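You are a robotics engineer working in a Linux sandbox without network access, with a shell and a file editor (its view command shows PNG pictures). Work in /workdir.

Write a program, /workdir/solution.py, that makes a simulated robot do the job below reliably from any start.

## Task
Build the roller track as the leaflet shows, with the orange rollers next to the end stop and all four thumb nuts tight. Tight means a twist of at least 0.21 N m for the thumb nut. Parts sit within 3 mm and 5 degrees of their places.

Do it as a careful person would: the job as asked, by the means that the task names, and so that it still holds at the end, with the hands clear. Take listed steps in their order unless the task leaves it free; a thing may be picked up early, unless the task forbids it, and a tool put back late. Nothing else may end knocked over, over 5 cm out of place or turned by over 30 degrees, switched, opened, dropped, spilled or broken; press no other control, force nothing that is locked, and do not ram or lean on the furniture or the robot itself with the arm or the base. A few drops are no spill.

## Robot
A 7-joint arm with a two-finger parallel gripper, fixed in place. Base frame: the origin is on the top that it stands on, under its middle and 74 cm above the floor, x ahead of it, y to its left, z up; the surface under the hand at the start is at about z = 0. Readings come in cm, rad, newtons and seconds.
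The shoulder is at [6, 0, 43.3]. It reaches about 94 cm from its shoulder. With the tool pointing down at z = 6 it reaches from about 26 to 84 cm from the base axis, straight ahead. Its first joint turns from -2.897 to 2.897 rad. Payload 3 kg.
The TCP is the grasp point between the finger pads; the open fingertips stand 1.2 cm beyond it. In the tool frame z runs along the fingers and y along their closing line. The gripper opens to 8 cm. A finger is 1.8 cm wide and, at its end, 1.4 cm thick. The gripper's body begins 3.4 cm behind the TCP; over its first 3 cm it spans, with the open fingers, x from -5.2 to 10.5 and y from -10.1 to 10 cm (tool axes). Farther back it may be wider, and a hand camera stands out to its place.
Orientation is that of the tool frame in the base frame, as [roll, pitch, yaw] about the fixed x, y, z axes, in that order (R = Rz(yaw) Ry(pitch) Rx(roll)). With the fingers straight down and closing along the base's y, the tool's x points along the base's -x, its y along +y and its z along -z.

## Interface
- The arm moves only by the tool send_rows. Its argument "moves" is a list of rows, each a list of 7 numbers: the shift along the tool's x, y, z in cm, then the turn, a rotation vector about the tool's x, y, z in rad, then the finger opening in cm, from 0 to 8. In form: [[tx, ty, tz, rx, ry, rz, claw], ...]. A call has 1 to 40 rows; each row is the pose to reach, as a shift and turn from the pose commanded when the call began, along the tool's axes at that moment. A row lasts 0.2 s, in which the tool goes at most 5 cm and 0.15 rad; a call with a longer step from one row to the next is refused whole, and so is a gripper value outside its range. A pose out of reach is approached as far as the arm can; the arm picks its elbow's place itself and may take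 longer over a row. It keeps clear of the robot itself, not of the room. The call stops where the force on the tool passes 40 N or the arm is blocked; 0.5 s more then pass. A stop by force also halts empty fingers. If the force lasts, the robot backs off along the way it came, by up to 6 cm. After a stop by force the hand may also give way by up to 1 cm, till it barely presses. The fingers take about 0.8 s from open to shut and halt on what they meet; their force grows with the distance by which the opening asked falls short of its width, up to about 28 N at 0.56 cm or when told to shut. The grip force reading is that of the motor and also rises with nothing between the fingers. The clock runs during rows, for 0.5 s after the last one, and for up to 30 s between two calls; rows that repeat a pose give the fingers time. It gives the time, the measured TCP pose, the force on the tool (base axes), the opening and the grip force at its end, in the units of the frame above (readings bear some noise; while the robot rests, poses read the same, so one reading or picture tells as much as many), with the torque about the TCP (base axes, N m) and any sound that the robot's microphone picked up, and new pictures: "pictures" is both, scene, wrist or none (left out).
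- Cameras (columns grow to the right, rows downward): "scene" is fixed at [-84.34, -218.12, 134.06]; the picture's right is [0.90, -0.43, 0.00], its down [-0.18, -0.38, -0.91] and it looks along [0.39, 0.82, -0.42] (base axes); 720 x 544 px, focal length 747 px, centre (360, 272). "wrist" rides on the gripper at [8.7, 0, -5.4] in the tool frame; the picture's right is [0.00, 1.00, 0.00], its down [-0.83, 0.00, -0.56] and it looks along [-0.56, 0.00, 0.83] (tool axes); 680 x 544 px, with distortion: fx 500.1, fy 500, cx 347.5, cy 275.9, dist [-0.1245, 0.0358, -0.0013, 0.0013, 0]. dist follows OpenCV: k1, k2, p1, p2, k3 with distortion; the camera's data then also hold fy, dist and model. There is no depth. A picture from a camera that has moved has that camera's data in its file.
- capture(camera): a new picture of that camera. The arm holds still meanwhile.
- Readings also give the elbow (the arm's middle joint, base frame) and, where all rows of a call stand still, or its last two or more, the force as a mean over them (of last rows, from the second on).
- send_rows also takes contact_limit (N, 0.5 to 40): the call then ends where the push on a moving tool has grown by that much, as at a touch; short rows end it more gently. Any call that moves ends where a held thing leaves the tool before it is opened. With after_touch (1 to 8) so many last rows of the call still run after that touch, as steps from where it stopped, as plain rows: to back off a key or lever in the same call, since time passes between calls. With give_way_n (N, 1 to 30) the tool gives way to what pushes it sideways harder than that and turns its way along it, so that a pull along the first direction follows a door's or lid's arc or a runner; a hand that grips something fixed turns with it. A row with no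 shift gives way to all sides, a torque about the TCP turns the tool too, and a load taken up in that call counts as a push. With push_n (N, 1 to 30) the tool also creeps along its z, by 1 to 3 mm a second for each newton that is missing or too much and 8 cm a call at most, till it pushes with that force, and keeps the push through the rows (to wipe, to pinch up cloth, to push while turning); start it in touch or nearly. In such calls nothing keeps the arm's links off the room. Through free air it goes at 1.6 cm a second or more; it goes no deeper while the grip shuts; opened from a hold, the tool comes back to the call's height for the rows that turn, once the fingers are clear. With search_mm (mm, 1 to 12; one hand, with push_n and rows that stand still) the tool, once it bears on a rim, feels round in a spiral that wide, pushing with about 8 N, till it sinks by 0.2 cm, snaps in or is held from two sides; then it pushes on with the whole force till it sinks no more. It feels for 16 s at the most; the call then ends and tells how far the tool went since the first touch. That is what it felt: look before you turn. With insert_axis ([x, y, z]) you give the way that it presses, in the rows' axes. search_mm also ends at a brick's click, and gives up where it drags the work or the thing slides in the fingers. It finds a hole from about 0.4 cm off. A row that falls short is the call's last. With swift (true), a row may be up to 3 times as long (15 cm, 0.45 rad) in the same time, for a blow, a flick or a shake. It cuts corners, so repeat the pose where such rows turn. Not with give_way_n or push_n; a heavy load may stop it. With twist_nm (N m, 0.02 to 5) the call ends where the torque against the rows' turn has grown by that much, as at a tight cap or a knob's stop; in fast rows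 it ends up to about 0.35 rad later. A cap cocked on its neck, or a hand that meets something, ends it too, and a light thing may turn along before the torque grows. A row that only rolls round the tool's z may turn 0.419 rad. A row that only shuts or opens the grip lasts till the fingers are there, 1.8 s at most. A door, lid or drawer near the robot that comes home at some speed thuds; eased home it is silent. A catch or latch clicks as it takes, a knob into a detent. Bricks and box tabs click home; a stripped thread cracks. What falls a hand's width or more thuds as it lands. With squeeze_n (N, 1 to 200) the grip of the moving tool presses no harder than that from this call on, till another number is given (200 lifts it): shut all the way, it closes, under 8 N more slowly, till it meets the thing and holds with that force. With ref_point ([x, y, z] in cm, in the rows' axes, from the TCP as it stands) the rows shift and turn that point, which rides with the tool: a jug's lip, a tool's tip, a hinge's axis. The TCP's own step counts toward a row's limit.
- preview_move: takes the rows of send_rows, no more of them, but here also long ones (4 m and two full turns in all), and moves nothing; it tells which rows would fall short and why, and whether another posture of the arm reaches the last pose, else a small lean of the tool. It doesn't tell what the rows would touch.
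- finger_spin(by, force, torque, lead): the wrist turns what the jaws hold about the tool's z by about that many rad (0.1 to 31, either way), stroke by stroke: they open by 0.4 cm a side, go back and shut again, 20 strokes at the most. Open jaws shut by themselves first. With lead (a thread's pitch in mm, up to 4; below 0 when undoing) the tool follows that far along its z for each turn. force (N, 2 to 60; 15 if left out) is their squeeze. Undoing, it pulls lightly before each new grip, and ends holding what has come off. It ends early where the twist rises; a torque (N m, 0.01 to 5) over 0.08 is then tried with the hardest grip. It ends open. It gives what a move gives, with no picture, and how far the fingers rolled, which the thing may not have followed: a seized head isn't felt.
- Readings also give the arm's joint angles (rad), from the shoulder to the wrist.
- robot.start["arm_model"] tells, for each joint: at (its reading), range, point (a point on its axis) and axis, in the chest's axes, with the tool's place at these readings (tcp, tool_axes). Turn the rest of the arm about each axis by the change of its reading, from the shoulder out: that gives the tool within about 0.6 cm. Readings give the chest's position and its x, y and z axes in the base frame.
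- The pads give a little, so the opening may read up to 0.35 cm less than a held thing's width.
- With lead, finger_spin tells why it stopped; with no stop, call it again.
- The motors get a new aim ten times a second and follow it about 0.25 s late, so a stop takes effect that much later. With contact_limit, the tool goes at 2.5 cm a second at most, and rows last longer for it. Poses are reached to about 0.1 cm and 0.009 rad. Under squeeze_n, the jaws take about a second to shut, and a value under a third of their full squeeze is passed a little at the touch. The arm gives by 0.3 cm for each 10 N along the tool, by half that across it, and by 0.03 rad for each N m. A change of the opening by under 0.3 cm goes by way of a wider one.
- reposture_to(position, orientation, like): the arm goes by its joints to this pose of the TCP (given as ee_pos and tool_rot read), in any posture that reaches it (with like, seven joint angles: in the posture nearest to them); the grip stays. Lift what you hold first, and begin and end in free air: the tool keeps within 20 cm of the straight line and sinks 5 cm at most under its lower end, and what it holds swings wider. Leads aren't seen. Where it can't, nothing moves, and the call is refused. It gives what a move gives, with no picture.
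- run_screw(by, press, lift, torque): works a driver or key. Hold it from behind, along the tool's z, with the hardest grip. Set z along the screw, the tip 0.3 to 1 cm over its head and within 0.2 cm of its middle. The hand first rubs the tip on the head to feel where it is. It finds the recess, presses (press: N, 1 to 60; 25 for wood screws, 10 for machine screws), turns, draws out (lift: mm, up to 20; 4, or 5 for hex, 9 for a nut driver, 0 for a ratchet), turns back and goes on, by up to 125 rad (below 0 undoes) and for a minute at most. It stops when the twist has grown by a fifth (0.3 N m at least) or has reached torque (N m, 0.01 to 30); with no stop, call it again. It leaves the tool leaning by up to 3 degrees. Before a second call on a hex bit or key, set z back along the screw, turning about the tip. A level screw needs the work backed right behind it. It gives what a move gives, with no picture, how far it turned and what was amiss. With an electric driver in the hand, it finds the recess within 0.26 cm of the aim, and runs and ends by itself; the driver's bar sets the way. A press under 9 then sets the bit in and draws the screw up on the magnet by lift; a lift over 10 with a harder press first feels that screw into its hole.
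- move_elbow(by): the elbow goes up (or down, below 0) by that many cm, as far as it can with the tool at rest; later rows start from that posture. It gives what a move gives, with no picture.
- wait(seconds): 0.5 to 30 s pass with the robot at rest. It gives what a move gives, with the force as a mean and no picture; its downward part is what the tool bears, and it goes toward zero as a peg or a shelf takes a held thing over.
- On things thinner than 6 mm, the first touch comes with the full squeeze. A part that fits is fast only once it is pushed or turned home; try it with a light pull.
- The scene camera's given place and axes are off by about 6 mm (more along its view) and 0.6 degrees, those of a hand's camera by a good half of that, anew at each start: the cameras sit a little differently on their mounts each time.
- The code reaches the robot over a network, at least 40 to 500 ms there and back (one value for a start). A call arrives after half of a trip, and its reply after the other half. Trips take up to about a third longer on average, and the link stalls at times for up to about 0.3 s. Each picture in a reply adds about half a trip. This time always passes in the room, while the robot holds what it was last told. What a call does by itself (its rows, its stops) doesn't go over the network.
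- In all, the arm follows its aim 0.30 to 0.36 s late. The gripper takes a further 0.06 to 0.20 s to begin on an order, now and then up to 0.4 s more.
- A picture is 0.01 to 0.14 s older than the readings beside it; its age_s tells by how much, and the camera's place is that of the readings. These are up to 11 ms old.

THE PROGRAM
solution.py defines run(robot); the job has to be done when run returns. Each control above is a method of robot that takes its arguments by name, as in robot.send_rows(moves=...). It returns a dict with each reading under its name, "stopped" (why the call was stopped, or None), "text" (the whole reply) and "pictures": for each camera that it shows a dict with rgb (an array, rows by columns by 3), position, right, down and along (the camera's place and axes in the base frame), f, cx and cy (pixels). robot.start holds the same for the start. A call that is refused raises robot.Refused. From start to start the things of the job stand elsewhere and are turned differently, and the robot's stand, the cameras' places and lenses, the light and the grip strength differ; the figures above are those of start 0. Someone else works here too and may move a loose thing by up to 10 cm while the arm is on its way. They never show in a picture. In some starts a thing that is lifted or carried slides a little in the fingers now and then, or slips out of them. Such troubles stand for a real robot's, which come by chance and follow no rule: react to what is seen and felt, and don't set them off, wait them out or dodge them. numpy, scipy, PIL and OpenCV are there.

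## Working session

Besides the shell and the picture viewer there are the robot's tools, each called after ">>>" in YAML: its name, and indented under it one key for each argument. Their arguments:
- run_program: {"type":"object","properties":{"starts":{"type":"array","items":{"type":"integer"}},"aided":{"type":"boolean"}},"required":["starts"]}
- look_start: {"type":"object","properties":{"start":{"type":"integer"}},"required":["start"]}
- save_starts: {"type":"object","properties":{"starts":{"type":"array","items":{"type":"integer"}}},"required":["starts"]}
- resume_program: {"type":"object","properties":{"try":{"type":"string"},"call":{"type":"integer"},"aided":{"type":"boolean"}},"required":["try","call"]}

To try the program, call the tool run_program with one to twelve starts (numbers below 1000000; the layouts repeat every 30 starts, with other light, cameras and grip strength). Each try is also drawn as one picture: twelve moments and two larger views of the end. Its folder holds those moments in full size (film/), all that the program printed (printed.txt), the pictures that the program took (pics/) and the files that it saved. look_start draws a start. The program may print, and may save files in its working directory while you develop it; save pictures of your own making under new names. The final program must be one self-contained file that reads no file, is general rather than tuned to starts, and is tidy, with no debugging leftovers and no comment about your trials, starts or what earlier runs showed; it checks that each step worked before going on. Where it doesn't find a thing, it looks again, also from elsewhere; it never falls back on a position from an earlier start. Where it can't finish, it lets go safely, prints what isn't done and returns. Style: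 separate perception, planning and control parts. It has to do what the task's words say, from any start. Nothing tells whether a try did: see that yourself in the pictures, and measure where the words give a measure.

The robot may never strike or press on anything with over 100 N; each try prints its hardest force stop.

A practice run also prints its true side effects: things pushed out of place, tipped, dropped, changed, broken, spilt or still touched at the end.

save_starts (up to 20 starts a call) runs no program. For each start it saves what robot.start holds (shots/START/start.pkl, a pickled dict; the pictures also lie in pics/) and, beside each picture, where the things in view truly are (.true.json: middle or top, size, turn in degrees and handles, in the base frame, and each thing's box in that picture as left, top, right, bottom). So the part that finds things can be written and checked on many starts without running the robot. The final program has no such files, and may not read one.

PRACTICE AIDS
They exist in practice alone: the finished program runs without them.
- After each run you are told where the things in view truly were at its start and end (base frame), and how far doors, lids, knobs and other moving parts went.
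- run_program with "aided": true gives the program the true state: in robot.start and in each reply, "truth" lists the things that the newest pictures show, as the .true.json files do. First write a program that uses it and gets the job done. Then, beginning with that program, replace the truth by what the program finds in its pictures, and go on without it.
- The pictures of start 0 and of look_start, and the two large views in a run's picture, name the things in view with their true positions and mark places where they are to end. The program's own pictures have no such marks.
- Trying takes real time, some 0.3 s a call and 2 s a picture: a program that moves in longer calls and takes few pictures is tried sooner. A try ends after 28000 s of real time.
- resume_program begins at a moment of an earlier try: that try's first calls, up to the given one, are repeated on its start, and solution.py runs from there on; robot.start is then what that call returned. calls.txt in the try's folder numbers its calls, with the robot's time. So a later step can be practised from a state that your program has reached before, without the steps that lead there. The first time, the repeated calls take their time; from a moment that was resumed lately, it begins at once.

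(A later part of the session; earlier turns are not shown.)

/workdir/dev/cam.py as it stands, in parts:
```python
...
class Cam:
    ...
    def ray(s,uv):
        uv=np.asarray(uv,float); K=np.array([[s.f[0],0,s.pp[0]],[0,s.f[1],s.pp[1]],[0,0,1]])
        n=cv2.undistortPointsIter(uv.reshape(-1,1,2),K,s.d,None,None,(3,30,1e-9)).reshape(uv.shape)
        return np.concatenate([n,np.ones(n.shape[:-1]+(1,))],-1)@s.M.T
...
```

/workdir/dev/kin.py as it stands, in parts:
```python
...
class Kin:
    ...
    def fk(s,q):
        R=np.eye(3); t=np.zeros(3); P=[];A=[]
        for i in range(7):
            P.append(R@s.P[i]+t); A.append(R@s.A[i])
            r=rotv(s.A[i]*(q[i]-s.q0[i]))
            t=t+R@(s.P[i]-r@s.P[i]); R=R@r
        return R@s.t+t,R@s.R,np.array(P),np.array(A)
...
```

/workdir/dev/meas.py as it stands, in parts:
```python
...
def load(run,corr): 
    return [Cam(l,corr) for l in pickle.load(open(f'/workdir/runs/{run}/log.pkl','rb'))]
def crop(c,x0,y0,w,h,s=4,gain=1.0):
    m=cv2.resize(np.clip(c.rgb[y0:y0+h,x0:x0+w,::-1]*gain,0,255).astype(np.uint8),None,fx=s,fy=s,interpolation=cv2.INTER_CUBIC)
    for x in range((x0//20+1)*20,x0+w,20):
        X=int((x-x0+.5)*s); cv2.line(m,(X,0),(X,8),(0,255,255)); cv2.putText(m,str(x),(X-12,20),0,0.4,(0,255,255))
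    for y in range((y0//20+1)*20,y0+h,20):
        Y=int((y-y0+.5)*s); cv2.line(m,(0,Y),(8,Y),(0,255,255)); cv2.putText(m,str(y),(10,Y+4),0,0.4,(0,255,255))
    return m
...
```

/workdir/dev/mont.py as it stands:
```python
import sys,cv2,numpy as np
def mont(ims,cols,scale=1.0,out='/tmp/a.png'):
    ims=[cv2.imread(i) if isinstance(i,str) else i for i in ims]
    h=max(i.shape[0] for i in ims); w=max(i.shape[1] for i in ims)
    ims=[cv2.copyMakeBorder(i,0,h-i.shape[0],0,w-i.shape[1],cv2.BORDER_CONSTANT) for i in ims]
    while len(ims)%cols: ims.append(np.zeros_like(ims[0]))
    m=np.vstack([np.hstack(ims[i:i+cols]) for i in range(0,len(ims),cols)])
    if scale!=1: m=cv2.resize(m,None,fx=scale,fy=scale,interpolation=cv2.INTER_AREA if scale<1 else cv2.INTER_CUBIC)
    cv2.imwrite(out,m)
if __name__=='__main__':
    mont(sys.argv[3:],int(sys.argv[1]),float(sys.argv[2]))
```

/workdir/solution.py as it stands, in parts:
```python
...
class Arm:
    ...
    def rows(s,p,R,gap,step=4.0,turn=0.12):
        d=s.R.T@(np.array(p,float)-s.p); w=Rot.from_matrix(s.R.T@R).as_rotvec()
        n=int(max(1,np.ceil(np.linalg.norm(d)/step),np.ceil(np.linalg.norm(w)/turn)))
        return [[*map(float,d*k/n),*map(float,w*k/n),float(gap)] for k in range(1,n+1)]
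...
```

```bash
cd /workdir; python3 - <<'E'
import sys,pickle; sys.path.insert(0,'/workdir/dev')
from cam import *
np.set_printoptions(precision=3,suppress=True,linewidth=150)
L=[p for p in pickle.load(open(f'runs/005_start3/log.pkl','rb')) if 'dist' in p]
A=[];b=[]
for p in L:
    A.append(np.hstack([p['R'],np.eye(3)])); b.append(p['position']-p['p'])
x=np.linalg.lstsq(np.vstack(A),np.hstack(b),rcond=None)[0]; print(x)
for p,a,bb in zip(L,A,b): print(p['p'],bb-a@x, bb-p['R']@np.array([8.7,0,-5.4]))
from kin import Kin
for s in range(30):
    st=pickle.load(open(f'/workdir/shots/{s}/start.pkl','rb')); p=st['pictures']['wrist']
    R=Rot.from_euler('xyz',st['tool_rot']).as_matrix()
    K=Kin(st); t,Rk,_,_=K.fk(np.array(st['joint angles']))
    print(s,p['position']-st['ee_pos']-R@np.array([8.7,0,-5.4]), K.t-st['ee_pos'], t-st['ee_pos'],st['chest position'])
E
```

```text
[ 8.661 -0.003 -5.353 -0.047  0.053 -0.071]
[44.16 25.04 30.68] [ 0.01  -0.011 -0.027] [-0.032  0.038 -0.158]
[44.12 -0.04 32.63] [ 0.001 -0.015  0.015] [-0.041  0.035 -0.117]
[ 44.12 -22.    30.62] [ 0.019  0.    -0.007] [-0.022  0.05  -0.138]
[ 42.24 -44.96  22.71] [-0.009  0.024 -0.005] [-0.051  0.073 -0.137]
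[ 27.02 -42.26  19.94] [-0.019 -0.039  0.016] [-0.07  -0.015 -0.108]
[ 31.98 -45.02  19.09] [0.026 0.023 0.005] [-0.061  0.079 -0.113]
[ 39.96 -42.28  14.78] [ 0.011 -0.015 -0.005] [-0.04  -0.001 -0.123]
[ 39.97 -22.61  17.83] [ 0.005  0.004 -0.02 ] [-0.046  0.023 -0.142]
[ 44.13 -26.02  15.63] [-0.029 -0.014 -0.005] [-0.071  0.035 -0.137]
[ 45.39 -26.    14.15] [0.008 0.028 0.001] [-0.001  0.078 -0.117]
[ 35.6  -26.01  14.12] [-0.024 -0.002  0.005] [-0.111  0.054 -0.113]
[32.73 -9.97 30.94] [0.015 0.007 0.013] [-0.071  0.064 -0.105]
[32.7  10.03 30.92] [ 0.026 -0.008  0.008] [-0.06   0.049 -0.11 ]
[44.14  5.98 15.66] [-0.017  0.009  0.003] [-0.059  0.058 -0.129]
[39.96  2.61 17.84] [-0.011  0.003  0.006] [-0.055  0.09  -0.115]
[48.68 26.44 32.26] [-0.011  0.005 -0.004] [-0.047  0.008 -0.108]
0 [ 0.11  -0.037 -0.14 ] [-0.002 -0.014 -0.01 ] [-0.014  0.017 -0.008] [-0.0, -0.02, 43.3]
1 [-0.03  -0.023 -0.11 ] [0.018 0.009 0.02 ] [-0.009  0.082  0.018] [0.01, 0.0, 43.3]
2 [ 0.04   0.047 -0.1  ] [ 0.02 -0.   -0.01] [0.069 0.077 0.027] [0.01, 0.01, 43.29]
3 [-0.02  0.05 -0.09] [-0.002  0.004  0.03 ] [-0.044 -0.022 -0.005] [0.01, -0.0, 43.3]
4 [ 0.09  -0.012 -0.12 ] [-0.034 -0.029 -0.01 ] [-0.003 -0.02   0.017] [-0.01, -0.01, 43.29]
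5 [ 0.05  0.07 -0.12] [ 0.01  0.   -0.02] [-0.038 -0.001  0.006] [0.01, -0.0, 43.29]
6 [ 0.08   0.057 -0.07 ] [0.006 0.03  0.03 ] [0.038 0.016 0.035] [-0.0, 0.03, 43.3]
7 [-0.05   0.047 -0.11 ] [ 0.001 -0.001 -0.   ] [0.016 0.024 0.017] [-0.0, -0.01, 43.3]
8 [ 0.05   0.023 -0.09 ] [ 0.04 -0.01  0.01] [ 0.081 -0.031  0.018] [0.02, -0.0, 43.29]
9 [ 0.02  -0.055 -0.11 ] [ 0.016 -0.002 -0.02 ] [ 0.034 -0.038 -0.002] [0.0, 0.01, 43.28]
10 [-0.    -0.048 -0.12 ] [ 0.01 -0.   -0.01] [-0.033  0.037 -0.063] [0.0, 0.01, 43.29]
11 [-0.02  -0.014 -0.1  ] [-0.022 -0.015  0.01 ] [-0.084  0.01   0.028] [-0.02, -0.0, 43.31]
12 [ 0.11  -0.023 -0.12 ] [ 0.002 -0.011  0.01 ] [0.024 0.018 0.042] [-0.01, -0.0, 43.31]
13 [ 0.07  -0.059 -0.12 ] [-0.01  0.02  0.03] [ 0.032 -0.016  0.042] [-0.01, 0.0, 43.31]
14 [ 0.03  -0.047 -0.07 ] [ 0.005 -0.01   0.   ] [ 0.017 -0.046 -0.059] [-0.0, -0.01, 43.28]
15 [ 0.05   0.059 -0.09 ] [-0.01 -0.02  0.01] [0.014 0.008 0.011] [-0.0, -0.01, 43.29]
16 [ 0.07   0.043 -0.11 ] [ 0.005 -0.009  0.02 ] [-0.004  0.015  0.027] [0.01, -0.0, 43.31]
17 [ 0.091 -0.035 -0.083] [ 0.004  0.03  -0.01 ] [ 0.01   0.033 -0.009] [-0.0, 0.01, 43.3]
18 [ 0.06  -0.033 -0.11 ] [-0.003 -0.017 -0.01 ] [ 0.014 -0.056 -0.076] [0.0, -0.0, 43.29]
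19 [ 0.03  -0.093 -0.1  ] [ 0.007 -0.021  0.   ] [-0.025 -0.04  -0.053] [-0.0, -0.0, 43.29]
20 [ 0.07  -0.028 -0.13 ] [ 0.    -0.003 -0.01 ] [-0.008  0.051  0.033] [0.01, -0.01, 43.3]
21 [ 0.07   0.047 -0.09 ] [0.01 0.02 0.01] [ 0.033  0.019 -0.011] [-0.0, 0.02, 43.3]
22 [ 0.12   0.023 -0.13 ] [-0.005 -0.    -0.02 ] [-0.041  0.065  0.013] [-0.0, 0.0, 43.29]
23 [-0.05   0.029 -0.12 ] [0.01 0.01 0.01] [0.014 0.027 0.003] [0.01, 0.01, 43.3]
24 [ 0.   -0.03 -0.1 ] [-0.013 -0.001  0.01 ] [ 0.019 -0.034  0.023] [-0.01, -0.01, 43.3]
25 [ 0.04  -0.109 -0.11 ] [ 0.028 -0.024  0.   ] [ 0.058 -0.066  0.026] [-0.0, 0.01, 43.29]
26 [ 0.03   0.058 -0.11 ] [ 0.001 -0.003 -0.02 ] [-0.012  0.029 -0.011] [0.0, 0.01, 43.29]
27 [ 0.1   -0.038 -0.13 ] [0.011 0.    0.01 ] [-0.004  0.022  0.004] [0.01, -0.01, 43.3]
28 [-0.02   0.063 -0.11 ] [0. 0. 0.] [ 0.011  0.082 -0.017] [-0.01, -0.01, 43.29]
29 [-0.02  -0.097 -0.1  ] [-0.012 -0.001 -0.02 ] [ 0.03  -0.036 -0.02 ] [0.0, 0.0, 43.28]
```

```bash
cd /workdir; cat > /tmp/t.py <<'E'
import sys,pickle; sys.path.insert(0,'/workdir/dev')
from cam import *
np.set_printoptions(precision=2,suppress=True,linewidth=170)
for s in range(30):
    st=pickle.load(open(f'/workdir/shots/{s}/start.pkl','rb')); im=cv2.GaussianBlur(st['pictures']['wrist']['rgb'].astype(np.float32),(0,0),1)+1
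    L=np.log(im); a=L[...,0]-L[...,1]; b=L[...,1]-L[...,2]; v=im.mean(2)
    def m(k): return np.array([np.median(a[k]),np.median(b[k]),np.median(v[k])]) if k.sum()>50 else np.zeros(3)
    w=np.zeros(a.shape,bool); w[515:540,20:50]=1; w[515:540,640:670]=1
    d=np.zeros(a.shape,bool); d[440:480,105:135]=1
    raw=st['pictures']['wrist']['rgb'].astype(np.float32)
    print(s,'white',m(w),'pad',m(d),'wood',m((a>0.08)&(a<0.55)&(b>0.1)&(b<0.7)),'blue',m((a+b<-0.6)),'yel',m((b>0.8)&(a<0.3)),'or',m((b>0.7)&(a>0.55)), 'noise %.1f'%np.std((raw+1-im)[d]))
E
python3 /tmp/t.py; python3 - <<'E'
import sys; sys.path.insert(0,'/workdir/dev')
from meas import *
C=load('005_start3',np.load('/tmp/corr3.npy'))
mont([crop(C[3],0,380,220,164,4),crop(C[3],480,380,200,164,4)],2)
E
```

```text
0 white [ -0.09  -0.1  131.06] pad [-0.06 -0.11 52.8 ] wood [ 0.23  0.3  56.87] blue [-0.34 -0.33 80.72] yel [ 0.14  0.84 89.46] or [ 0.74  0.85 36.15] noise 0.8
1 white [ -0.13  -0.18 140.5 ] pad [-0.12 -0.19 48.43] wood [ 0.18  0.22 59.44] blue [-0.39 -0.4  73.59] yel [0. 0. 0.] or [0. 0. 0.] noise 0.6
2 white [ -0.1   -0.12 157.65] pad [-0.09 -0.12 45.31] wood [ 0.2   0.3  58.18] blue [-0.38 -0.36 71.99] yel [ 0.1   0.84 83.01] or [ 0.64  0.82 76.02] noise 2.0
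3 white [ -0.1   -0.13 188.93] pad [-0.12 -0.14 41.54] wood [ 0.21  0.28 67.62] blue [-0.35 -0.34 99.17] yel [  0.09   0.98 129.02] or [ 0.64  0.76 91.54] noise 2.0
4 white [ -0.12  -0.09 168.35] pad [-0.12 -0.11 52.03] wood [ 0.19  0.34 51.46] blue [-0.41 -0.33 69.78] yel [ 0.07  1.11 92.62] or [ 0.63  0.84 65.11] noise 4.6
5 white [ -0.12  -0.15 199.22] pad [-0.12 -0.17 64.58] wood [ 0.2   0.26 76.23] blue [-0.37 -0.38 78.73] yel [  0.07   1.03 133.7 ] or [ 0.62  0.76 76.72] noise 1.0
6 white [ -0.04  -0.1  141.57] pad [-0.08 -0.17 61.92] wood [ 0.25  0.27 62.32] blue [-0.34 -0.39 75.55] yel [  0.12   1.   104.46] or [ 0.7   0.81 77.1 ] noise 5.6
7 white [ -0.08  -0.09 140.35] pad [-0.08 -0.1  48.24] wood [ 0.19  0.26 60.04] blue [-0.37 -0.36 82.94] yel [0. 0. 0.] or [0. 0. 0.] noise 0.8
8 white [ -0.07  -0.11 150.48] pad [-0.06 -0.1  45.17] wood [ 0.23  0.3  67.71] blue [-0.35 -0.33 76.87] yel [ 0.14  0.85 99.92] or [0. 0. 0.] noise 1.2
9 white [ -0.13  -0.12 183.7 ] pad [-0.14 -0.13 51.22] wood [ 0.2   0.31 76.37] blue [-0.37 -0.31 90.81] yel [0. 0. 0.] or [  0.62   0.8  103.32] noise 1.1
10 white [ -0.1   -0.11 164.39] pad [-0.08 -0.12 51.67] wood [ 0.23  0.32 59.74] blue [-0.33 -0.33 83.14] yel [0. 0. 0.] or [ 0.65  0.79 71.58] noise 2.9
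11 white [ -0.11  -0.1  147.31] pad [-0.09 -0.09 55.64] wood [ 0.21  0.34 62.61] blue [-0.35 -0.3  84.96] yel [0. 0. 0.] or [ 0.66  0.83 81.85] noise 1.0
12 white [ -0.08  -0.08 174.66] pad [-0.12 -0.12 54.74] wood [ 0.2   0.29 68.74] blue [-0.38 -0.35 86.52] yel [0. 0. 0.] or [ 0.66  0.8  84.38] noise 1.3
13 white [ -0.18  -0.22 123.59] pad [-0.21 -0.23 35.82] wood [ 0.12  0.18 47.95] blue [-0.47 -0.46 68.86] yel [0. 0. 0.] or [ 0.6   0.75 51.78] noise 1.0
14 white [ -0.03  -0.04 159.3 ] pad [-0.01 -0.04 47.63] wood [ 0.23  0.32 72.9 ] blue [-0.36 -0.33 79.94] yel [  0.11   1.12 109.36] or [ 0.69  0.88 71.71] noise 0.6
15 white [ -0.12  -0.15 150.42] pad [-0.1  -0.14 39.52] wood [ 0.22  0.3  63.32] blue [-0.34 -0.34 88.77] yel [0. 0. 0.] or [ 0.66  0.78 85.63] noise 1.2
16 white [ -0.05  -0.04 163.62] pad [-0.02 -0.02 46.69] wood [ 0.19  0.28 75.06] blue [ -0.37  -0.33 100.78] yel [  0.09   0.87 116.28] or [ 0.68  0.8  71.96] noise 1.0
17 white [ -0.12  -0.13 124.06] pad [-0.14 -0.16 42.48] wood [ 0.16  0.25 48.86] blue [-0.43 -0.38 64.5 ] yel [ 0.08  0.82 80.45] or [0. 0. 0.] noise 1.6
18 white [ -0.06  -0.09 154.2 ] pad [-0.05 -0.1  44.08] wood [ 0.21  0.27 77.15] blue [-0.37 -0.37 65.68] yel [  0.09   1.15 111.18] or [ 0.68  0.84 65.07] noise 3.7
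19 white [ -0.08  -0.07 204.97] pad [-0.04 -0.07 59.64] wood [ 0.2   0.29 78.62] blue [-0.35 -0.33 92.26] yel [  0.12   0.84 117.67] or [0. 0. 0.] noise 4.7
20 white [ -0.1   -0.13 149.9 ] pad [-0.07 -0.13 40.57] wood [ 0.23  0.31 53.93] blue [-0.36 -0.34 69.45] yel [0. 0. 0.] or [ 0.67  0.82 68.73] noise 1.0
21 white [ -0.13  -0.13 147.71] pad [-0.11 -0.11 55.87] wood [ 0.16  0.28 69.01] blue [-0.41 -0.36 81.45] yel [ 0.07  0.82 99.35] or [ 0.59  0.78 91.23] noise 1.0
22 white [ -0.03  -0.06 174.75] pad [ 0.   -0.05 49.77] wood [ 0.26  0.32 70.78] blue [-0.33 -0.33 81.11] yel [  0.15   1.12 101.39] or [ 0.71  0.85 70.64] noise 0.7
23 white [ -0.12  -0.12 123.92] pad [-0.13 -0.17 44.6 ] wood [ 0.22  0.32 51.97] blue [-0.41 -0.38 50.41] yel [ 0.08  1.15 86.24] or [ 0.69  0.92 50.61] noise 0.7
24 white [ -0.1   -0.13 122.92] pad [-0.08 -0.15 39.97] wood [ 0.2   0.27 50.31] blue [-0.4  -0.39 63.56] yel [0. 0. 0.] or [ 0.66  0.82 71.04] noise 0.6
25 white [ -0.12  -0.14 169.42] pad [-0.1  -0.13 44.14] wood [ 0.2   0.28 51.18] blue [-0.39 -0.36 69.38] yel [ 0.1   0.82 72.35] or [0. 0. 0.] noise 0.7
26 white [ -0.1   -0.04 151.81] pad [-0.06 -0.03 54.57] wood [ 0.21  0.35 66.98] blue [-0.37 -0.3  81.02] yel [0. 0. 0.] or [ 0.64  0.79 82.77] noise 0.7
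27 white [ -0.11  -0.13 127.16] pad [-0.08 -0.14 49.  ] wood [ 0.19  0.24 52.5 ] blue [-0.37 -0.37 78.95] yel [0. 0. 0.] or [0. 0. 0.] noise 2.3
28 white [ -0.12  -0.11 116.97] pad [-0.11 -0.14 40.8 ] wood [ 0.2   0.27 59.17] blue [-0.38 -0.35 77.34] yel [ 0.09  0.83 89.32] or [0. 0. 0.] noise 0.8
29 white [ -0.14  -0.15 134.67] pad [-0.17 -0.16 33.66] wood [ 0.19  0.28 60.43] blue [-0.37 -0.37 81.94] yel [0. 0. 0.] or [ 0.65  0.76 73.33] noise 1.0
```

View /tmp/a.png

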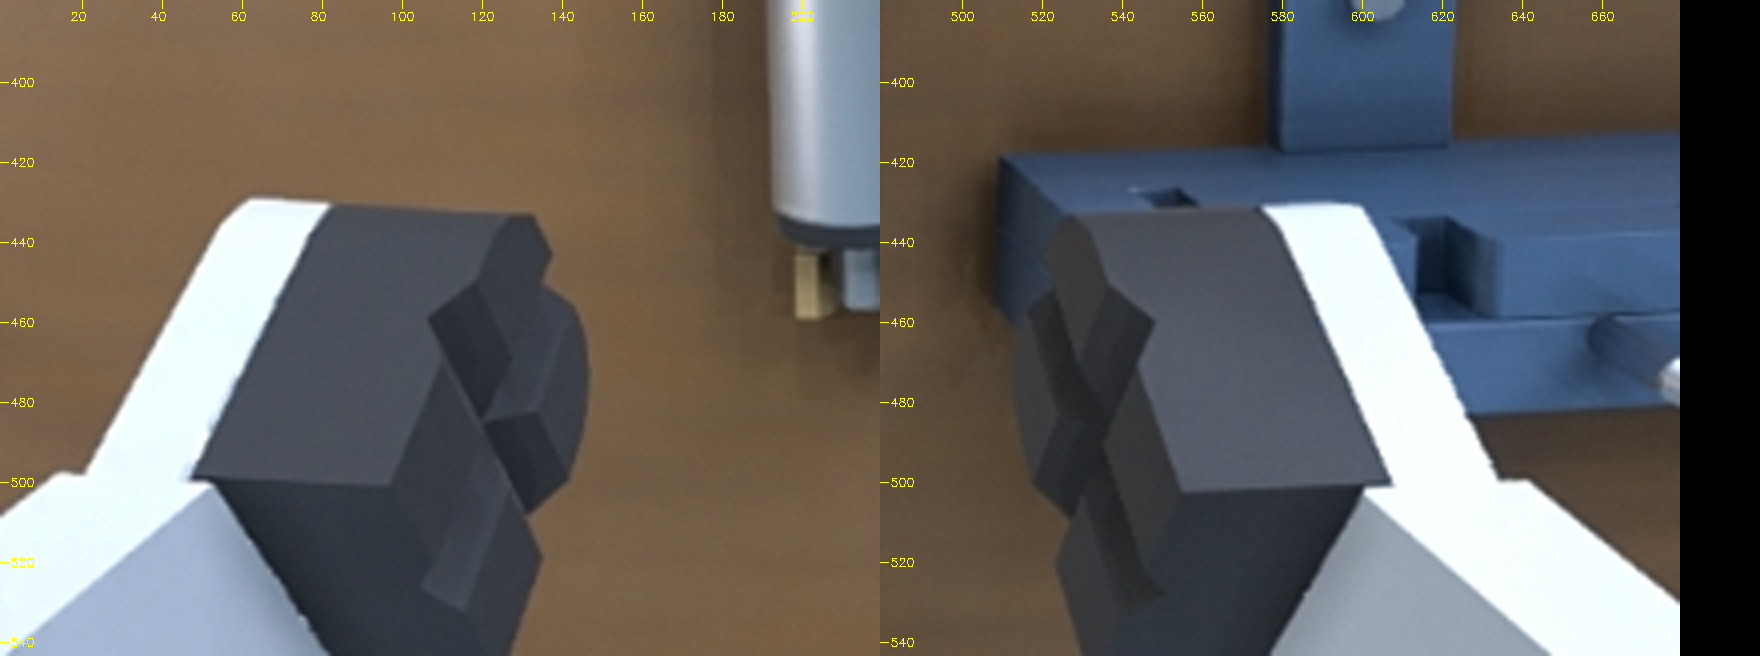

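```bash
cd /workdir; python3 - <<'E'
import sys; sys.path.insert(0,'/workdir/dev')
from meas import *
C=load('005_start3',np.load('/tmp/corr3.npy'))
c=C[3]; R=c.pic['R']; p=c.pic['p']+np.array([-0.047,0.053,-0.071])
cc=R.T@(c.c-p); print(cc)
for nm,u,x in [('padtip in',(131,433),.9),('padtip out',(82,431),.9),('white tip',(62,429),.9),('white tip2',(54,436),.9),('pad top in',(96,501),.9),('pad top out',(48,499),.9),('white top',(21,497),.9),('w2',(14,497),1.0),('w3',(0,507),1.0),('in2',(53,501),1.0),('R padtip in',(528,433),.9),('R white tip',(600,431),.9),('R pad top in',(555,502),.9),('R white top',(634,499),.9),('Rw2',(642,499),1.0),('Rw3',(680,530),1.0),('R in',(602,501),1.0),('Rin2',(655,543),1.0)]:
    r=R.T@c.ray(np.array(u,float)); t=(x-cc[0])/r[0]; print(nm,cc+t*r)
E
ls runs/*/pics/*wrist.png | wc -l; python3 - <<'E'
import sys,pickle; sys.path.insert(0,'/workdir/dev')
from mont import *
import glob
f=sorted(glob.glob('/workdir/runs/007_start3/pics/*wrist.png'))[1:]+sorted(glob.glob('/workdir/runs/008_start3/pics/*wrist.png'))[1:]+sorted(glob.glob('/workdir/runs/011_start63/pics/*wrist.png'))[1:]
print(f); mont(f[:20],5,0.48)
E
```

```text
[ 8.8   0.4  -5.15]
padtip in [ 0.9  -3.89  0.95]
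padtip out [ 0.9  -4.92  0.95]
white tip [ 0.9  -5.36  0.99]
white tip2 [ 0.9  -5.45  0.81]
pad top in [ 0.9  -4.03 -0.55]
pad top out [ 0.9  -4.93 -0.56]
white top [ 0.9  -5.45 -0.55]
w2 [ 1.   -5.51 -0.62]
w3 [ 1.   -5.66 -0.82]
in2 [ 1.   -4.75 -0.65]
R padtip in [0.9  3.91 0.94]
R white tip [0.9  5.38 0.93]
R pad top in [ 0.9   3.97 -0.55]
R white top [ 0.9   5.4  -0.57]
Rw2 [ 1.    5.48 -0.64]
Rw3 [ 1.    5.88 -1.24]
R in [ 1.    4.75 -0.64]
Rin2 [ 1.    5.34 -1.43]
120
['/workdir/runs/007_start3/pics/006_wrist.png', '/workdir/runs/007_start3/pics/009_wrist.png', '/workdir/runs/007_start3/pics/013_wrist.png', '/workdir/runs/007_start3/pics/019_wrist.png', '/workdir/runs/007_start3/pics/021_wrist.png', '/workdir/runs/007_start3/pics/027_wrist.png', '/workdir/runs/007_start3/pics/031_wrist.png', '/workdir/runs/007_start3/pics/035_wrist.png', '/workdir/runs/007_start3/pics/038_wrist.png', '/workdir/runs/007_start3/pics/041_wrist.png', '/workdir/runs/007_start3/pics/051_wrist.png', '/workdir/runs/007_start3/pics/055_wrist.png', '/workdir/runs/007_start3/pics/063_wrist.png', '/workdir/runs/007_start3/pics/066_wrist.png', '/workdir/runs/007_start3/pics/078_wrist.png', '/workdir/runs/008_start3/pics/011_wrist.png', '/workdir/runs/008_start3/pics/016_wrist.png', '/workdir/runs/008_start3/pics/021_wrist.png', '/workdir/runs/008_start3/pics/025_wrist.png', '/workdir/runs/008_start3/pics/029_wrist.png', '/workdir/runs/011_start63/pics/008_wrist.png', '/workdir/runs/011_start63/pics/019_wrist.png', '/workdir/runs/011_start63/pics/026_wrist.png', '/workdir/runs/011_start63/pics/029_wrist.png', '/workdir/runs/011_start63/pics/035_wrist.png', '/workdir/runs/011_start63/pics/040_wrist.png', '/workdir/runs/011_start63/pics/044_wrist.png', '/workdir/runs/011_start63/pics/047_wrist.png',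 '/workdir/runs/011_start63/pics/052_wrist.png', '/workdir/runs/011_start63/pics/055_wrist.png', '/workdir/runs/011_start63/pics/058_wrist.png', '/workdir/runs/011_start63/pics/061_wrist.png', '/workdir/runs/011_start63/pics/064_wrist.png', '/workdir/runs/011_start63/pics/066_wrist.png']
```

View /tmp/a.png

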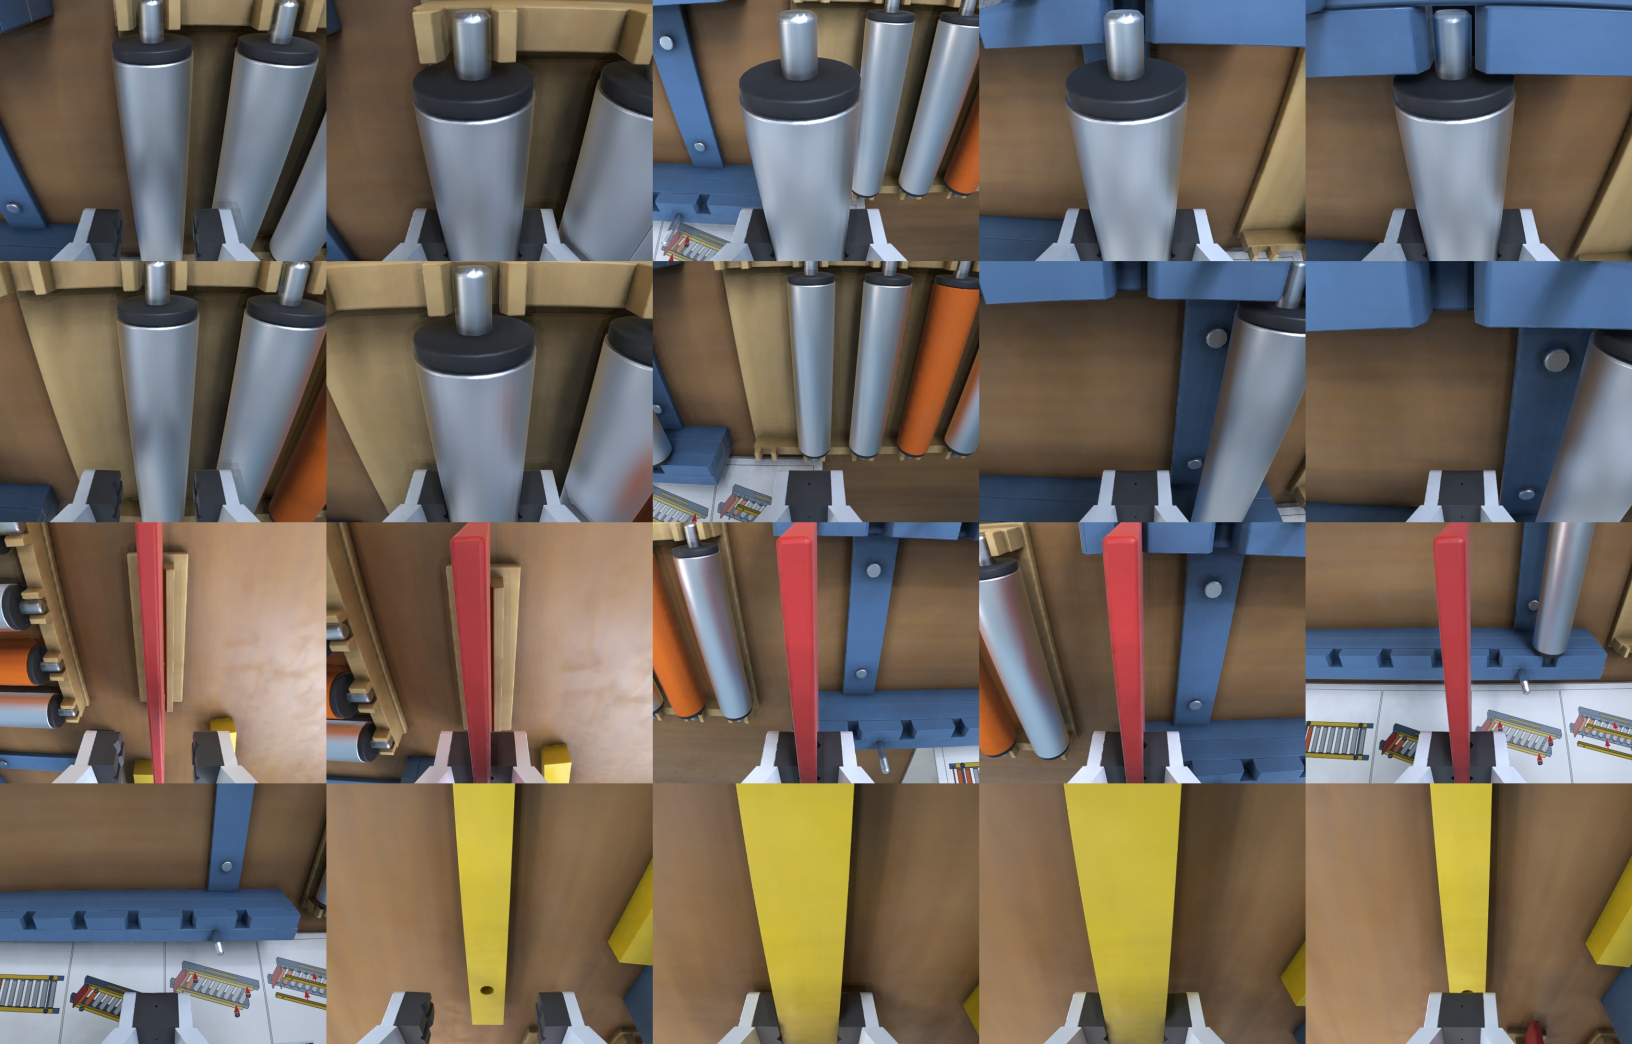

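```bash
mkdir -p /workdir/src && cd /workdir/src && cat > 00_head.py <<'E'
"""Builds the roller track shown on the leaflet.

Order of work: seven steel rollers, two orange rollers, the end stop, the two
guide bars, the four thumb nuts.

Lengths are in cm, angles in rad, poses are 4 x 4 matrices. Once the blue frame
is found, all poses are given in track coordinates: the origin is on the table
under the frame's middle, x runs across the track away from the robot, y along
the track and z up.
"""
import itertools
from dataclasses import dataclass, field

import cv2
import numpy as np
from scipy import ndimage
from scipy.spatial.transform import Rotation


class Trouble(Exception):
    """A step did not work out."""


# =============================================================================
# Geometry
# =============================================================================

def turn(x=0.0, y=0.0, z=0.0):
    """The pose that turns by this rotation vector."""
    pose = np.eye(4)
    pose[:3, :3] = cv2.Rodrigues(np.array([x, y, z], float))[0]
    return pose


def shift(x=0.0, y=0.0, z=0.0):
    pose = np.eye(4)
    pose[:3, 3] = x, y, z
    return pose


def nudge(step):
    """The pose of six numbers: a shift, then a rotation vector."""
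    return shift(*step[:3]) @ turn(*step[3:])


def inverse(pose):
    result = np.eye(4)
    result[:3, :3] = pose[:3, :3].T
    result[:3, 3] = -pose[:3, :3].T @ pose[:3, 3]
    return result


def apply(pose, points):
    return np.asarray(points, float) @ pose[:3, :3].T + pose[:3, 3]


def step_between(first, second):
    """Shift and rotation vector from one pose to another, in the first one's axes."""
    relative = inverse(first) @ second
    return np.r_[relative[:3, 3], Rotation.from_matrix(relative[:3, :3]).as_rotvec()]


def distance(first, second):
    return float(np.linalg.norm(first[:3, 3] - second[:3, 3]))


def heading(pose):
    """Direction of a pose's x axis, seen from above."""
    return float(np.arctan2(pose[1, 0], pose[0, 0]))


def level(x, y, z, yaw=0.0):
    return shift(x, y, z) @ turn(z=yaw)


def pointing_down(x, y, z, yaw):
    """Tool pose with the fingers down and the camera on the side given by yaw."""
    return level(x, y, z, yaw) @ turn(x=np.pi)


def raised(pose, height):
    return shift(z=height) @ pose


def straight_path(first, second, stride=1.5, swing=0.08):
    """Poses along the straight way between two poses, the last one included."""
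    step = step_between(first, second)
    count = int(np.ceil(max(np.linalg.norm(step[:3]) / stride, np.linalg.norm(step[3:]) / swing, 1)))
    return [first @ nudge(step * k / count) for k in range(1, count + 1)]


def box(centre, size, rounding=0.0):
    """A box as (pose, half sizes of its core, radius of its rounding)."""
    return shift(*centre), np.array(size, float) / 2 - rounding, rounding


def span(xs, ys, zs, rounding=0.0):
    """A box given by its extent along each axis."""
    extents = np.array([xs, ys, zs], float)
    return box(extents.mean(1), np.abs(extents[:, 1] - extents[:, 0]), rounding)


def placed(pose, boxes):
    return [(pose @ own, half, rounding) for own, half, rounding in boxes]


def corners(solid):
    pose, half, rounding = solid
    return apply(pose, np.array(list(itertools.product((-1, 1), repeat=3))) * (half + rounding))

E
cat > 30_kin.py <<'E'

# =============================================================================
# Planning: the arm's postures
# =============================================================================

class Kinematics:
    """Forward and inverse kinematics, for many postures at a time."""

    def __init__(self, start):
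        model = start["arm_model"]
        chest = shift(*start["chest position"])
        chest[:3, :3] = np.array(start["chest axes"]).T
        self.rest = np.array(model["at"])
        self.low, self.high = np.array(model["range"]).T
        self.points = apply(chest, model["point"])
        axes = np.array(model["axis"]) @ chest[:3, :3].T
        self.axes = axes / np.linalg.norm(axes, axis=1, keepdims=True)
        self.crosses = np.array([np.cross(np.eye(3), axis) for axis in self.axes])
        tool = shift(*model["tcp"])
        tool[:3, :3] = Rotation.from_matrix(np.array(model["tool_axes"]).T).as_matrix()
        self.tool = chest @ tool
        self.base = np.eye(4)

    def forward(self, joints):
        """Tool poses, and a point on and the direction of each joint's axis."""
        angles = (joints - self.rest)[:, :, None, None]
        turns = np.eye(3) + np.sin(angles) * self.crosses + (1 - np.cos(angles)) * (self.crosses @ self.crosses)
        links = np.tile(np.eye(4), (len(joints), 7, 1, 1))
        links[:, :, :3, :3] = turns
        links[:, :, :3, 3] = self.points - np.einsum("njab,jb->nja", turns, self.points)
        links[:, 0] = self.base @ links[:, 0]
        for joint in range(1, 7):
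            links[:, joint] = links[:, joint - 1] @ links[:, joint]
        points = np.einsum("njab,jb->nja", links[:, :, :3, :3], self.points) + links[:, :, :3, 3]
        return links[:, 6] @ self.tool, points, np.einsum("njab,jb->nja", links[:, :, :3, :3], self.axes)

    def solve(self, goals, joints, rounds=12, tidy=False):
        """Joint angles for the goals, found from those given, and which of them arrive."""
        lever = 30.0
        for count in range(rounds, -1, -1):
            tools, points, axes = self.forward(joints)
            rotations = Rotation.from_matrix(goals[:, :3, :3] @ tools[:, :3, :3].transpose(0, 2, 1))
            errors = np.hstack([(goals[:, :3, 3] - tools[:, :3, 3]) / lever, rotations.as_rotvec()])
            arrived = np.abs(errors).max(1) < 1e-3
            if count == 0 or (arrived.all() and not tidy):
                return joints, arrived
            jacobians = np.concatenate([np.cross(axes, tools[:, None, :3, 3] - points) / lever, axes], 2)
            inverses = jacobians @ np.linalg.inv(jacobians.transpose(0, 2, 1) @ jacobians + 1e-4 * np.eye(6))
            steps = np.einsum("nja,na->nj", inverses, errors)
            if tidy and count > 5:
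                wish = self._comfort_step(joints)
                steps += wish - np.einsum("nja,nka,nk->nj", inverses, jacobians, wish)
            steps /= np.maximum(1.0, np.abs(steps).max(1, keepdims=True) / 0.4)
            joints = np.clip(joints + steps, self.low, self.high)

    def _comfort_step(self, joints):
        """Leads away from the joints' ends and keeps the elbow upright."""
        wish = np.clip(self.low + 0.45 - joints, 0, None) - np.clip(joints - self.high + 0.45, 0, None)
        wish[:, 2] -= 0.3 * joints[:, 2]
        return wish

    def slack(self, joints):
        """How far the tightest joint is from its end."""
        return np.minimum(joints - self.low, self.high - joints).min(-1)

    def postures(self, goal, near):
        """The different postures that reach a pose, the most comfortable first."""
        x, y, _ = apply(inverse(self.base), goal[:3, 3]) - self.points[0]
        seeds = [[np.arctan2(y, x), 0.5, 0.0, 2.2, wrist, 0.5, roll]
                 for wrist in (0.0, -2.3, 2.3) for roll in (-2.8, -0.8, 1.2)]
        joints, arrived = self.solve(np.tile(goal, (len(seeds) + 1, 1, 1)), np.vstack([near, seeds]), 30, True)
        found = []
        for posture in sorted(joints[arrived & (self.slack(joints) > 0.08)], key=lambda q: self.effort(q, near)):
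            if all(np.abs(posture - other).max() > 0.4 for other in found):
                found.append(posture)
        return found

    def effort(self, joints, near):
        return (0.15 * np.abs(joints - near).max() + 0.4 * abs(joints[2]) + 0.1 * abs(joints[4])
                + 4 * max(0.0, 0.35 - self.slack(joints)))

    def follow(self, joints, path):
        """The postures along a path of tool poses, or None if the arm cannot keep to it."""
        result = []
        for goal in path:
            found, arrived = self.solve(goal[None], joints[None])
            if not arrived[0] or self.slack(found[0]) < 0.04 or np.abs(found[0] - joints).max() > 0.35:
                return None
            joints = found[0]
            result.append(joints)
        return np.array(result)

E
cat > /workdir/dev/survey_run.py <<'E'
import pickle
def pose_of(o):
    P=shift(*o['ee_pos']); P[:3,:3]=Rotation.from_euler('xyz',o['tool_rot']).as_matrix(); return P
def run(robot):
    K=Kinematics(robot.start); S={'o':robot.start}; log=[]
    p=robot.start['pictures']['wrist']; cam=shift(*p['position']); cam[:3,:3]=np.array([p['right'],p['down'],p['along']]).T
    mount=inverse(pose_of(robot.start))@cam
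    def line(G,gap=8.0,stride=4.0,tag=None):
        T=pose_of(S['o']); rows=[[*map(float,step_between(T,P)),gap] for P in straight_path(T,G,stride,0.12)]
        S['o']=o=robot.send_rows(moves=rows+rows[-1:])
        if tag: print(tag,np.round(step_between(G,pose_of(o)),2).tolist(),np.round(o['joint angles'],2).tolist(),o['stopped'],'reach' in o['text'],o['t'])
    def jump(G,pick=0,tag=None,f=None):
        qs=K.postures(G,np.array(S['o']['joint angles']))
        if f: qs=[q for q in qs if f(q)]
        if not qs: print('no posture',np.round(G[:3,3])); return False
        q=qs[pick]
        try: S['o']=o=robot.reposture_to(position=G[:3,3].tolist(),orientation=Rotation.from_matrix(G[:3,:3]).as_euler('xyz').tolist(),like=q.tolist())
        except robot.Refused as e: print('refused',np.round(G[:3,3]),np.round(q,2),str(e)[:200]); return False
        d=np.abs(q-o['joint angles']).max()
        if tag or d>0.1 or o['stopped']: print(tag,'jump',np.round(G[:3,3]).tolist(),np.round(q,2).tolist(),'dq %.2f'%d,o['stopped'],o['t'])
        return True
    def shot(name):
        r=robot.capture(camera='wrist'); log.append(dict(name=name,pic=r['pictures']['wrist'],o={k:v for k,v in S['o'].items() if k not in('pictures','truth','arm_model')},truth=r.get('truth')))
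        return r.get('truth')
    def view(target,dist,yaw,pitch):
        R=pointing_down(0,0,0,yaw)@turn(y=pitch); C=R@mount
        return shift(*(np.array(target)-C[:3,2]*dist-C[:3,3]))@R
    line(raised(pose_of(S['o']),12))
    jump(view((38,0,0),60,np.pi,0.598)); tr=shot('first')
    tr=tr['things'] if isinstance(tr,dict) else tr
    rs=[t for t in tr if 'roller' in t['name']]
    yaw=np.radians(rs[0]['yaw']+90); yaw=(yaw+np.pi/2)%np.pi-np.pi/2; yaw=round(yaw/(np.pi/4))*np.pi/4
    ys=np.array([apply(turn(z=-yaw),t['centre'])[1] for t in rs])
    offs=np.array([27.65,31.9,36.45,40.7,45.25,-28.75,-33.25,-37.55,-41.95])
    yf=min([-10.55,-0.55,4.45,14.45,24.45],key=lambda y:np.abs(ys[:,None]-y-offs).min(1).sum())
    F=turn(z=yaw)@shift(39.95,yf,0); print('frame',yaw,yf)
    V=lambda *a:F@view(*a)
    for name,G in [('mid',V((-5,0,0),46,np.pi,0.598)),('right',V((-6,-30,0),46,np.pi,0.598)),
                   ('leaf',V((14,0,8),42,np.pi,0.2)),('left',V((-6,33,0),46,np.pi,0.598))]:
        if jump(G): shot(name)
    G=V((-20,42,0),46,np.pi,0.598)
    if yf>10: G=V((-20,44,0),46,np.pi*1.5,0.25)
    if jump(G): shot('nuts')
    if jump(V((-20,0,0),44,0.0,0.2)): shot('near')
    e=-1 if yf>0 else 1
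    jump(F@pointing_down(0,17.5*e,30,np.pi))
    for y in (0.5,1,1.5,2) :
        if jump(F@pointing_down(0,17.5*e,14,y*np.pi)): shot('cal%g'%y)
    jump(F@pointing_down(0,17.5*e,22,np.pi))
    for y in (1,1+0.5*e):
        if jump(F@pointing_down(0,-17.5*e,14,y*np.pi)): shot('calb%g'%y)
    for y,n in ((36,'rackA'),(-35,'rackB')):
        jump(F@pointing_down(0,0,24,np.pi))
        if jump(V((0,y,2.4),26,np.pi,0.598)): shot(n)
        if jump(F@pointing_down(0.55,27.65 if y>0 else -28.75,12,np.pi)): shot(n+'h')
    if jump(F@pointing_down(-14.45,-34.05,17,np.pi*1.5)): shot('stoph')
    pickle.dump(dict(F=F,log=log,start={k:v for k,v in robot.start.items() if k!='truth'}),open('log.pkl','wb'))
    if TEST:
        jump(F@pointing_down(0,-30,25,np.pi)); jump(F@pointing_down(0,-42,12,np.pi),tag='a')
        for y in (-18,0,18,45,0,-42,18): line(F@pointing_down(0,y,12,np.pi),tag='l%d'%y)
        jump(F@pointing_down(0,0,28,np.pi))
        if jump(pointing_down(25,0,25,np.pi/2),tag='flip',f=lambda q:abs(q[4])>1.5):
            for z in (20,14,20): line(pointing_down(25,0,z,np.pi/2),tag='f%d'%z)
TEST=True
E
cd /workdir; cat src/00_head.py src/30_kin.py dev/survey_run.py > solution.py; python3 - <<'E'
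import sys,pickle,time; sys.path.insert(0,'/workdir')
from solution import *
np.set_printoptions(precision=2,suppress=True,linewidth=150)
st=pickle.load(open('shots/0/start.pkl','rb')); K=Kinematics(st); q=np.array(st['joint angles'])
print(K.forward(q[None])[0][0], st['ee_pos'])
for G in (pointing_down(40,0,3,np.pi),pointing_down(25,0,25,np.pi/2),pointing_down(25,0,2,np.pi/2),pointing_down(17,11,2,0),pointing_down(25,78,2,-np.pi/2),pointing_down(25,78,12,-np.pi/2)):
    t=time.time(); r=K.postures(G,q); print(G[:3,3],time.time()-t); print(np.array(r))
E
```

```text
[[-1.   -0.   -0.   38.82]
 [-0.    1.   -0.   29.1 ]
 [ 0.   -0.   -1.   29.5 ]
 [ 0.    0.    0.    1.  ]] [38.83, 29.08, 29.51]
[40.  0.  3.] 0.0071713924407958984
[[ 0.02  0.67 -0.04  2.7  -0.1  -0.23  0.09]
 [ 0.14  0.7  -0.28  2.64 -0.8  -0.25  0.71]
 [-0.25  0.7  -0.01  2.44 -1.81 -0.    1.56]
 [-0.14  0.7   0.28  2.64  0.79 -0.25 -0.69]
 [ 0.25  0.7   0.01  2.44  1.81 -0.   -1.56]
 [-0.    0.76  0.15  2.27  2.42 -0.16 -2.31]]
[25.  0. 25.] 0.007236003875732422
[]
[25.  0.  2.] 0.0066106319427490234
[[ 0.7   0.75 -0.29  2.7   2.53  0.35 -0.51]
 [-0.7   0.75  0.29  2.7  -2.54  0.34 -2.63]]
[17. 11.  2.] 0.006529808044433594
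[[-0.05  0.78  0.32  2.78 -2.6   0.45 -0.31]
 [ 1.45  0.75 -0.25  2.76  2.68  0.39  1.7 ]
 [ 2.62  1.16 -0.58  2.92  2.49  0.98 -3.51]]
[25. 78.  2.] 0.007857561111450195
[]
[25. 78. 12.] 0.0072040557861328125
[]
```

```bash
cd /workdir; python3 - <<'E'
s=open('dev/survey_run.py').read()
s=s.replace("pointing_down(25,0,25,np.pi/2),tag='flip'","pointing_down(28,0,19,np.pi/2),tag='flip'").replace("for z in (20,14,20): line(pointing_down(25,0,z,np.pi/2),tag='f%d'%z)","for x,z in ((28,14),(25,11),(27,8),(28,18)): line(pointing_down(x,0,z+3,np.pi/2),tag='f%d'%z)")
open('dev/survey_run.py','w').write(s)
E
cat src/00_head.py src/30_kin.py dev/survey_run.py > solution.py; python3 - <<'E'
import sys,pickle,time; sys.path.insert(0,'/workdir')
from solution import *
np.set_printoptions(precision=2,suppress=True,linewidth=150)
st=pickle.load(open('shots/0/start.pkl','rb')); K=Kinematics(st); q=np.array(st['joint angles'])
for x in (18,22,25,28,31,34):
  for z in (2,8,14,19,25):
    r=K.postures(pointing_down(x,0,z,np.pi/2),q); print(x,z,len(r),r[0] if r else '', '%.2f'%K.slack(r[0]) if r else '')
E
```

```text
18 2 2 [ 1.    0.82 -0.33  2.86  2.68  0.56 -0.41] 0.18
18 8 0  
18 14 0  
18 19 0  
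18 25 0  
22 2 2 [ 0.83  0.77 -0.32  2.77  2.59  0.44 -0.47] 0.26
22 8 2 [ 0.66  0.48 -0.27  2.87  2.57  0.23 -0.59] 0.16
22 14 0  
22 19 0  
22 25 0  
25 2 2 [ 0.7   0.75 -0.29  2.7   2.53  0.35 -0.51] 0.33
25 8 2 [ 0.52  0.48 -0.2   2.8   2.51  0.15 -0.6 ] 0.24
25 14 2 [ 0.04  0.22  0.23  2.87  2.48 -0.08 -0.65] 0.17
25 19 0  
25 25 0  
28 2 2 [ 0.57  0.73 -0.23  2.63  2.49  0.25 -0.54] 0.38
28 8 2 [ 0.38  0.48 -0.1   2.72  2.46  0.07 -0.6 ] 0.32
28 14 3 [-0.12  0.27  0.34  2.77  2.49 -0.15 -0.72] 0.27
28 19 0  
28 25 0  
31 2 2 [ 0.43  0.72 -0.15  2.55  2.44  0.16 -0.57] 0.42
31 8 2 [ 0.26  0.5  -0.01  2.65  2.36  0.01 -0.53] 0.39
31 14 2 [-0.22  0.32  0.4   2.67  2.51 -0.21 -0.78] 0.36
31 19 2 [ 0.58  0.19 -0.69  2.66 -2.78 -0.35 -2.01] 0.09
31 25 0  
34 2 3 [ 0.34  0.73 -0.09  2.47  2.35  0.08 -0.5 ] 0.52
34 8 6 [ 0.22  0.5   0.05  2.62  2.07 -0.03 -0.24] 0.41
34 14 3 [-0.28  0.38  0.44  2.57  2.52 -0.27 -0.83] 0.30
34 19 2 [-0.55  0.26  0.67  2.57  2.72 -0.4  -1.08] 0.14
34 25 0  
```

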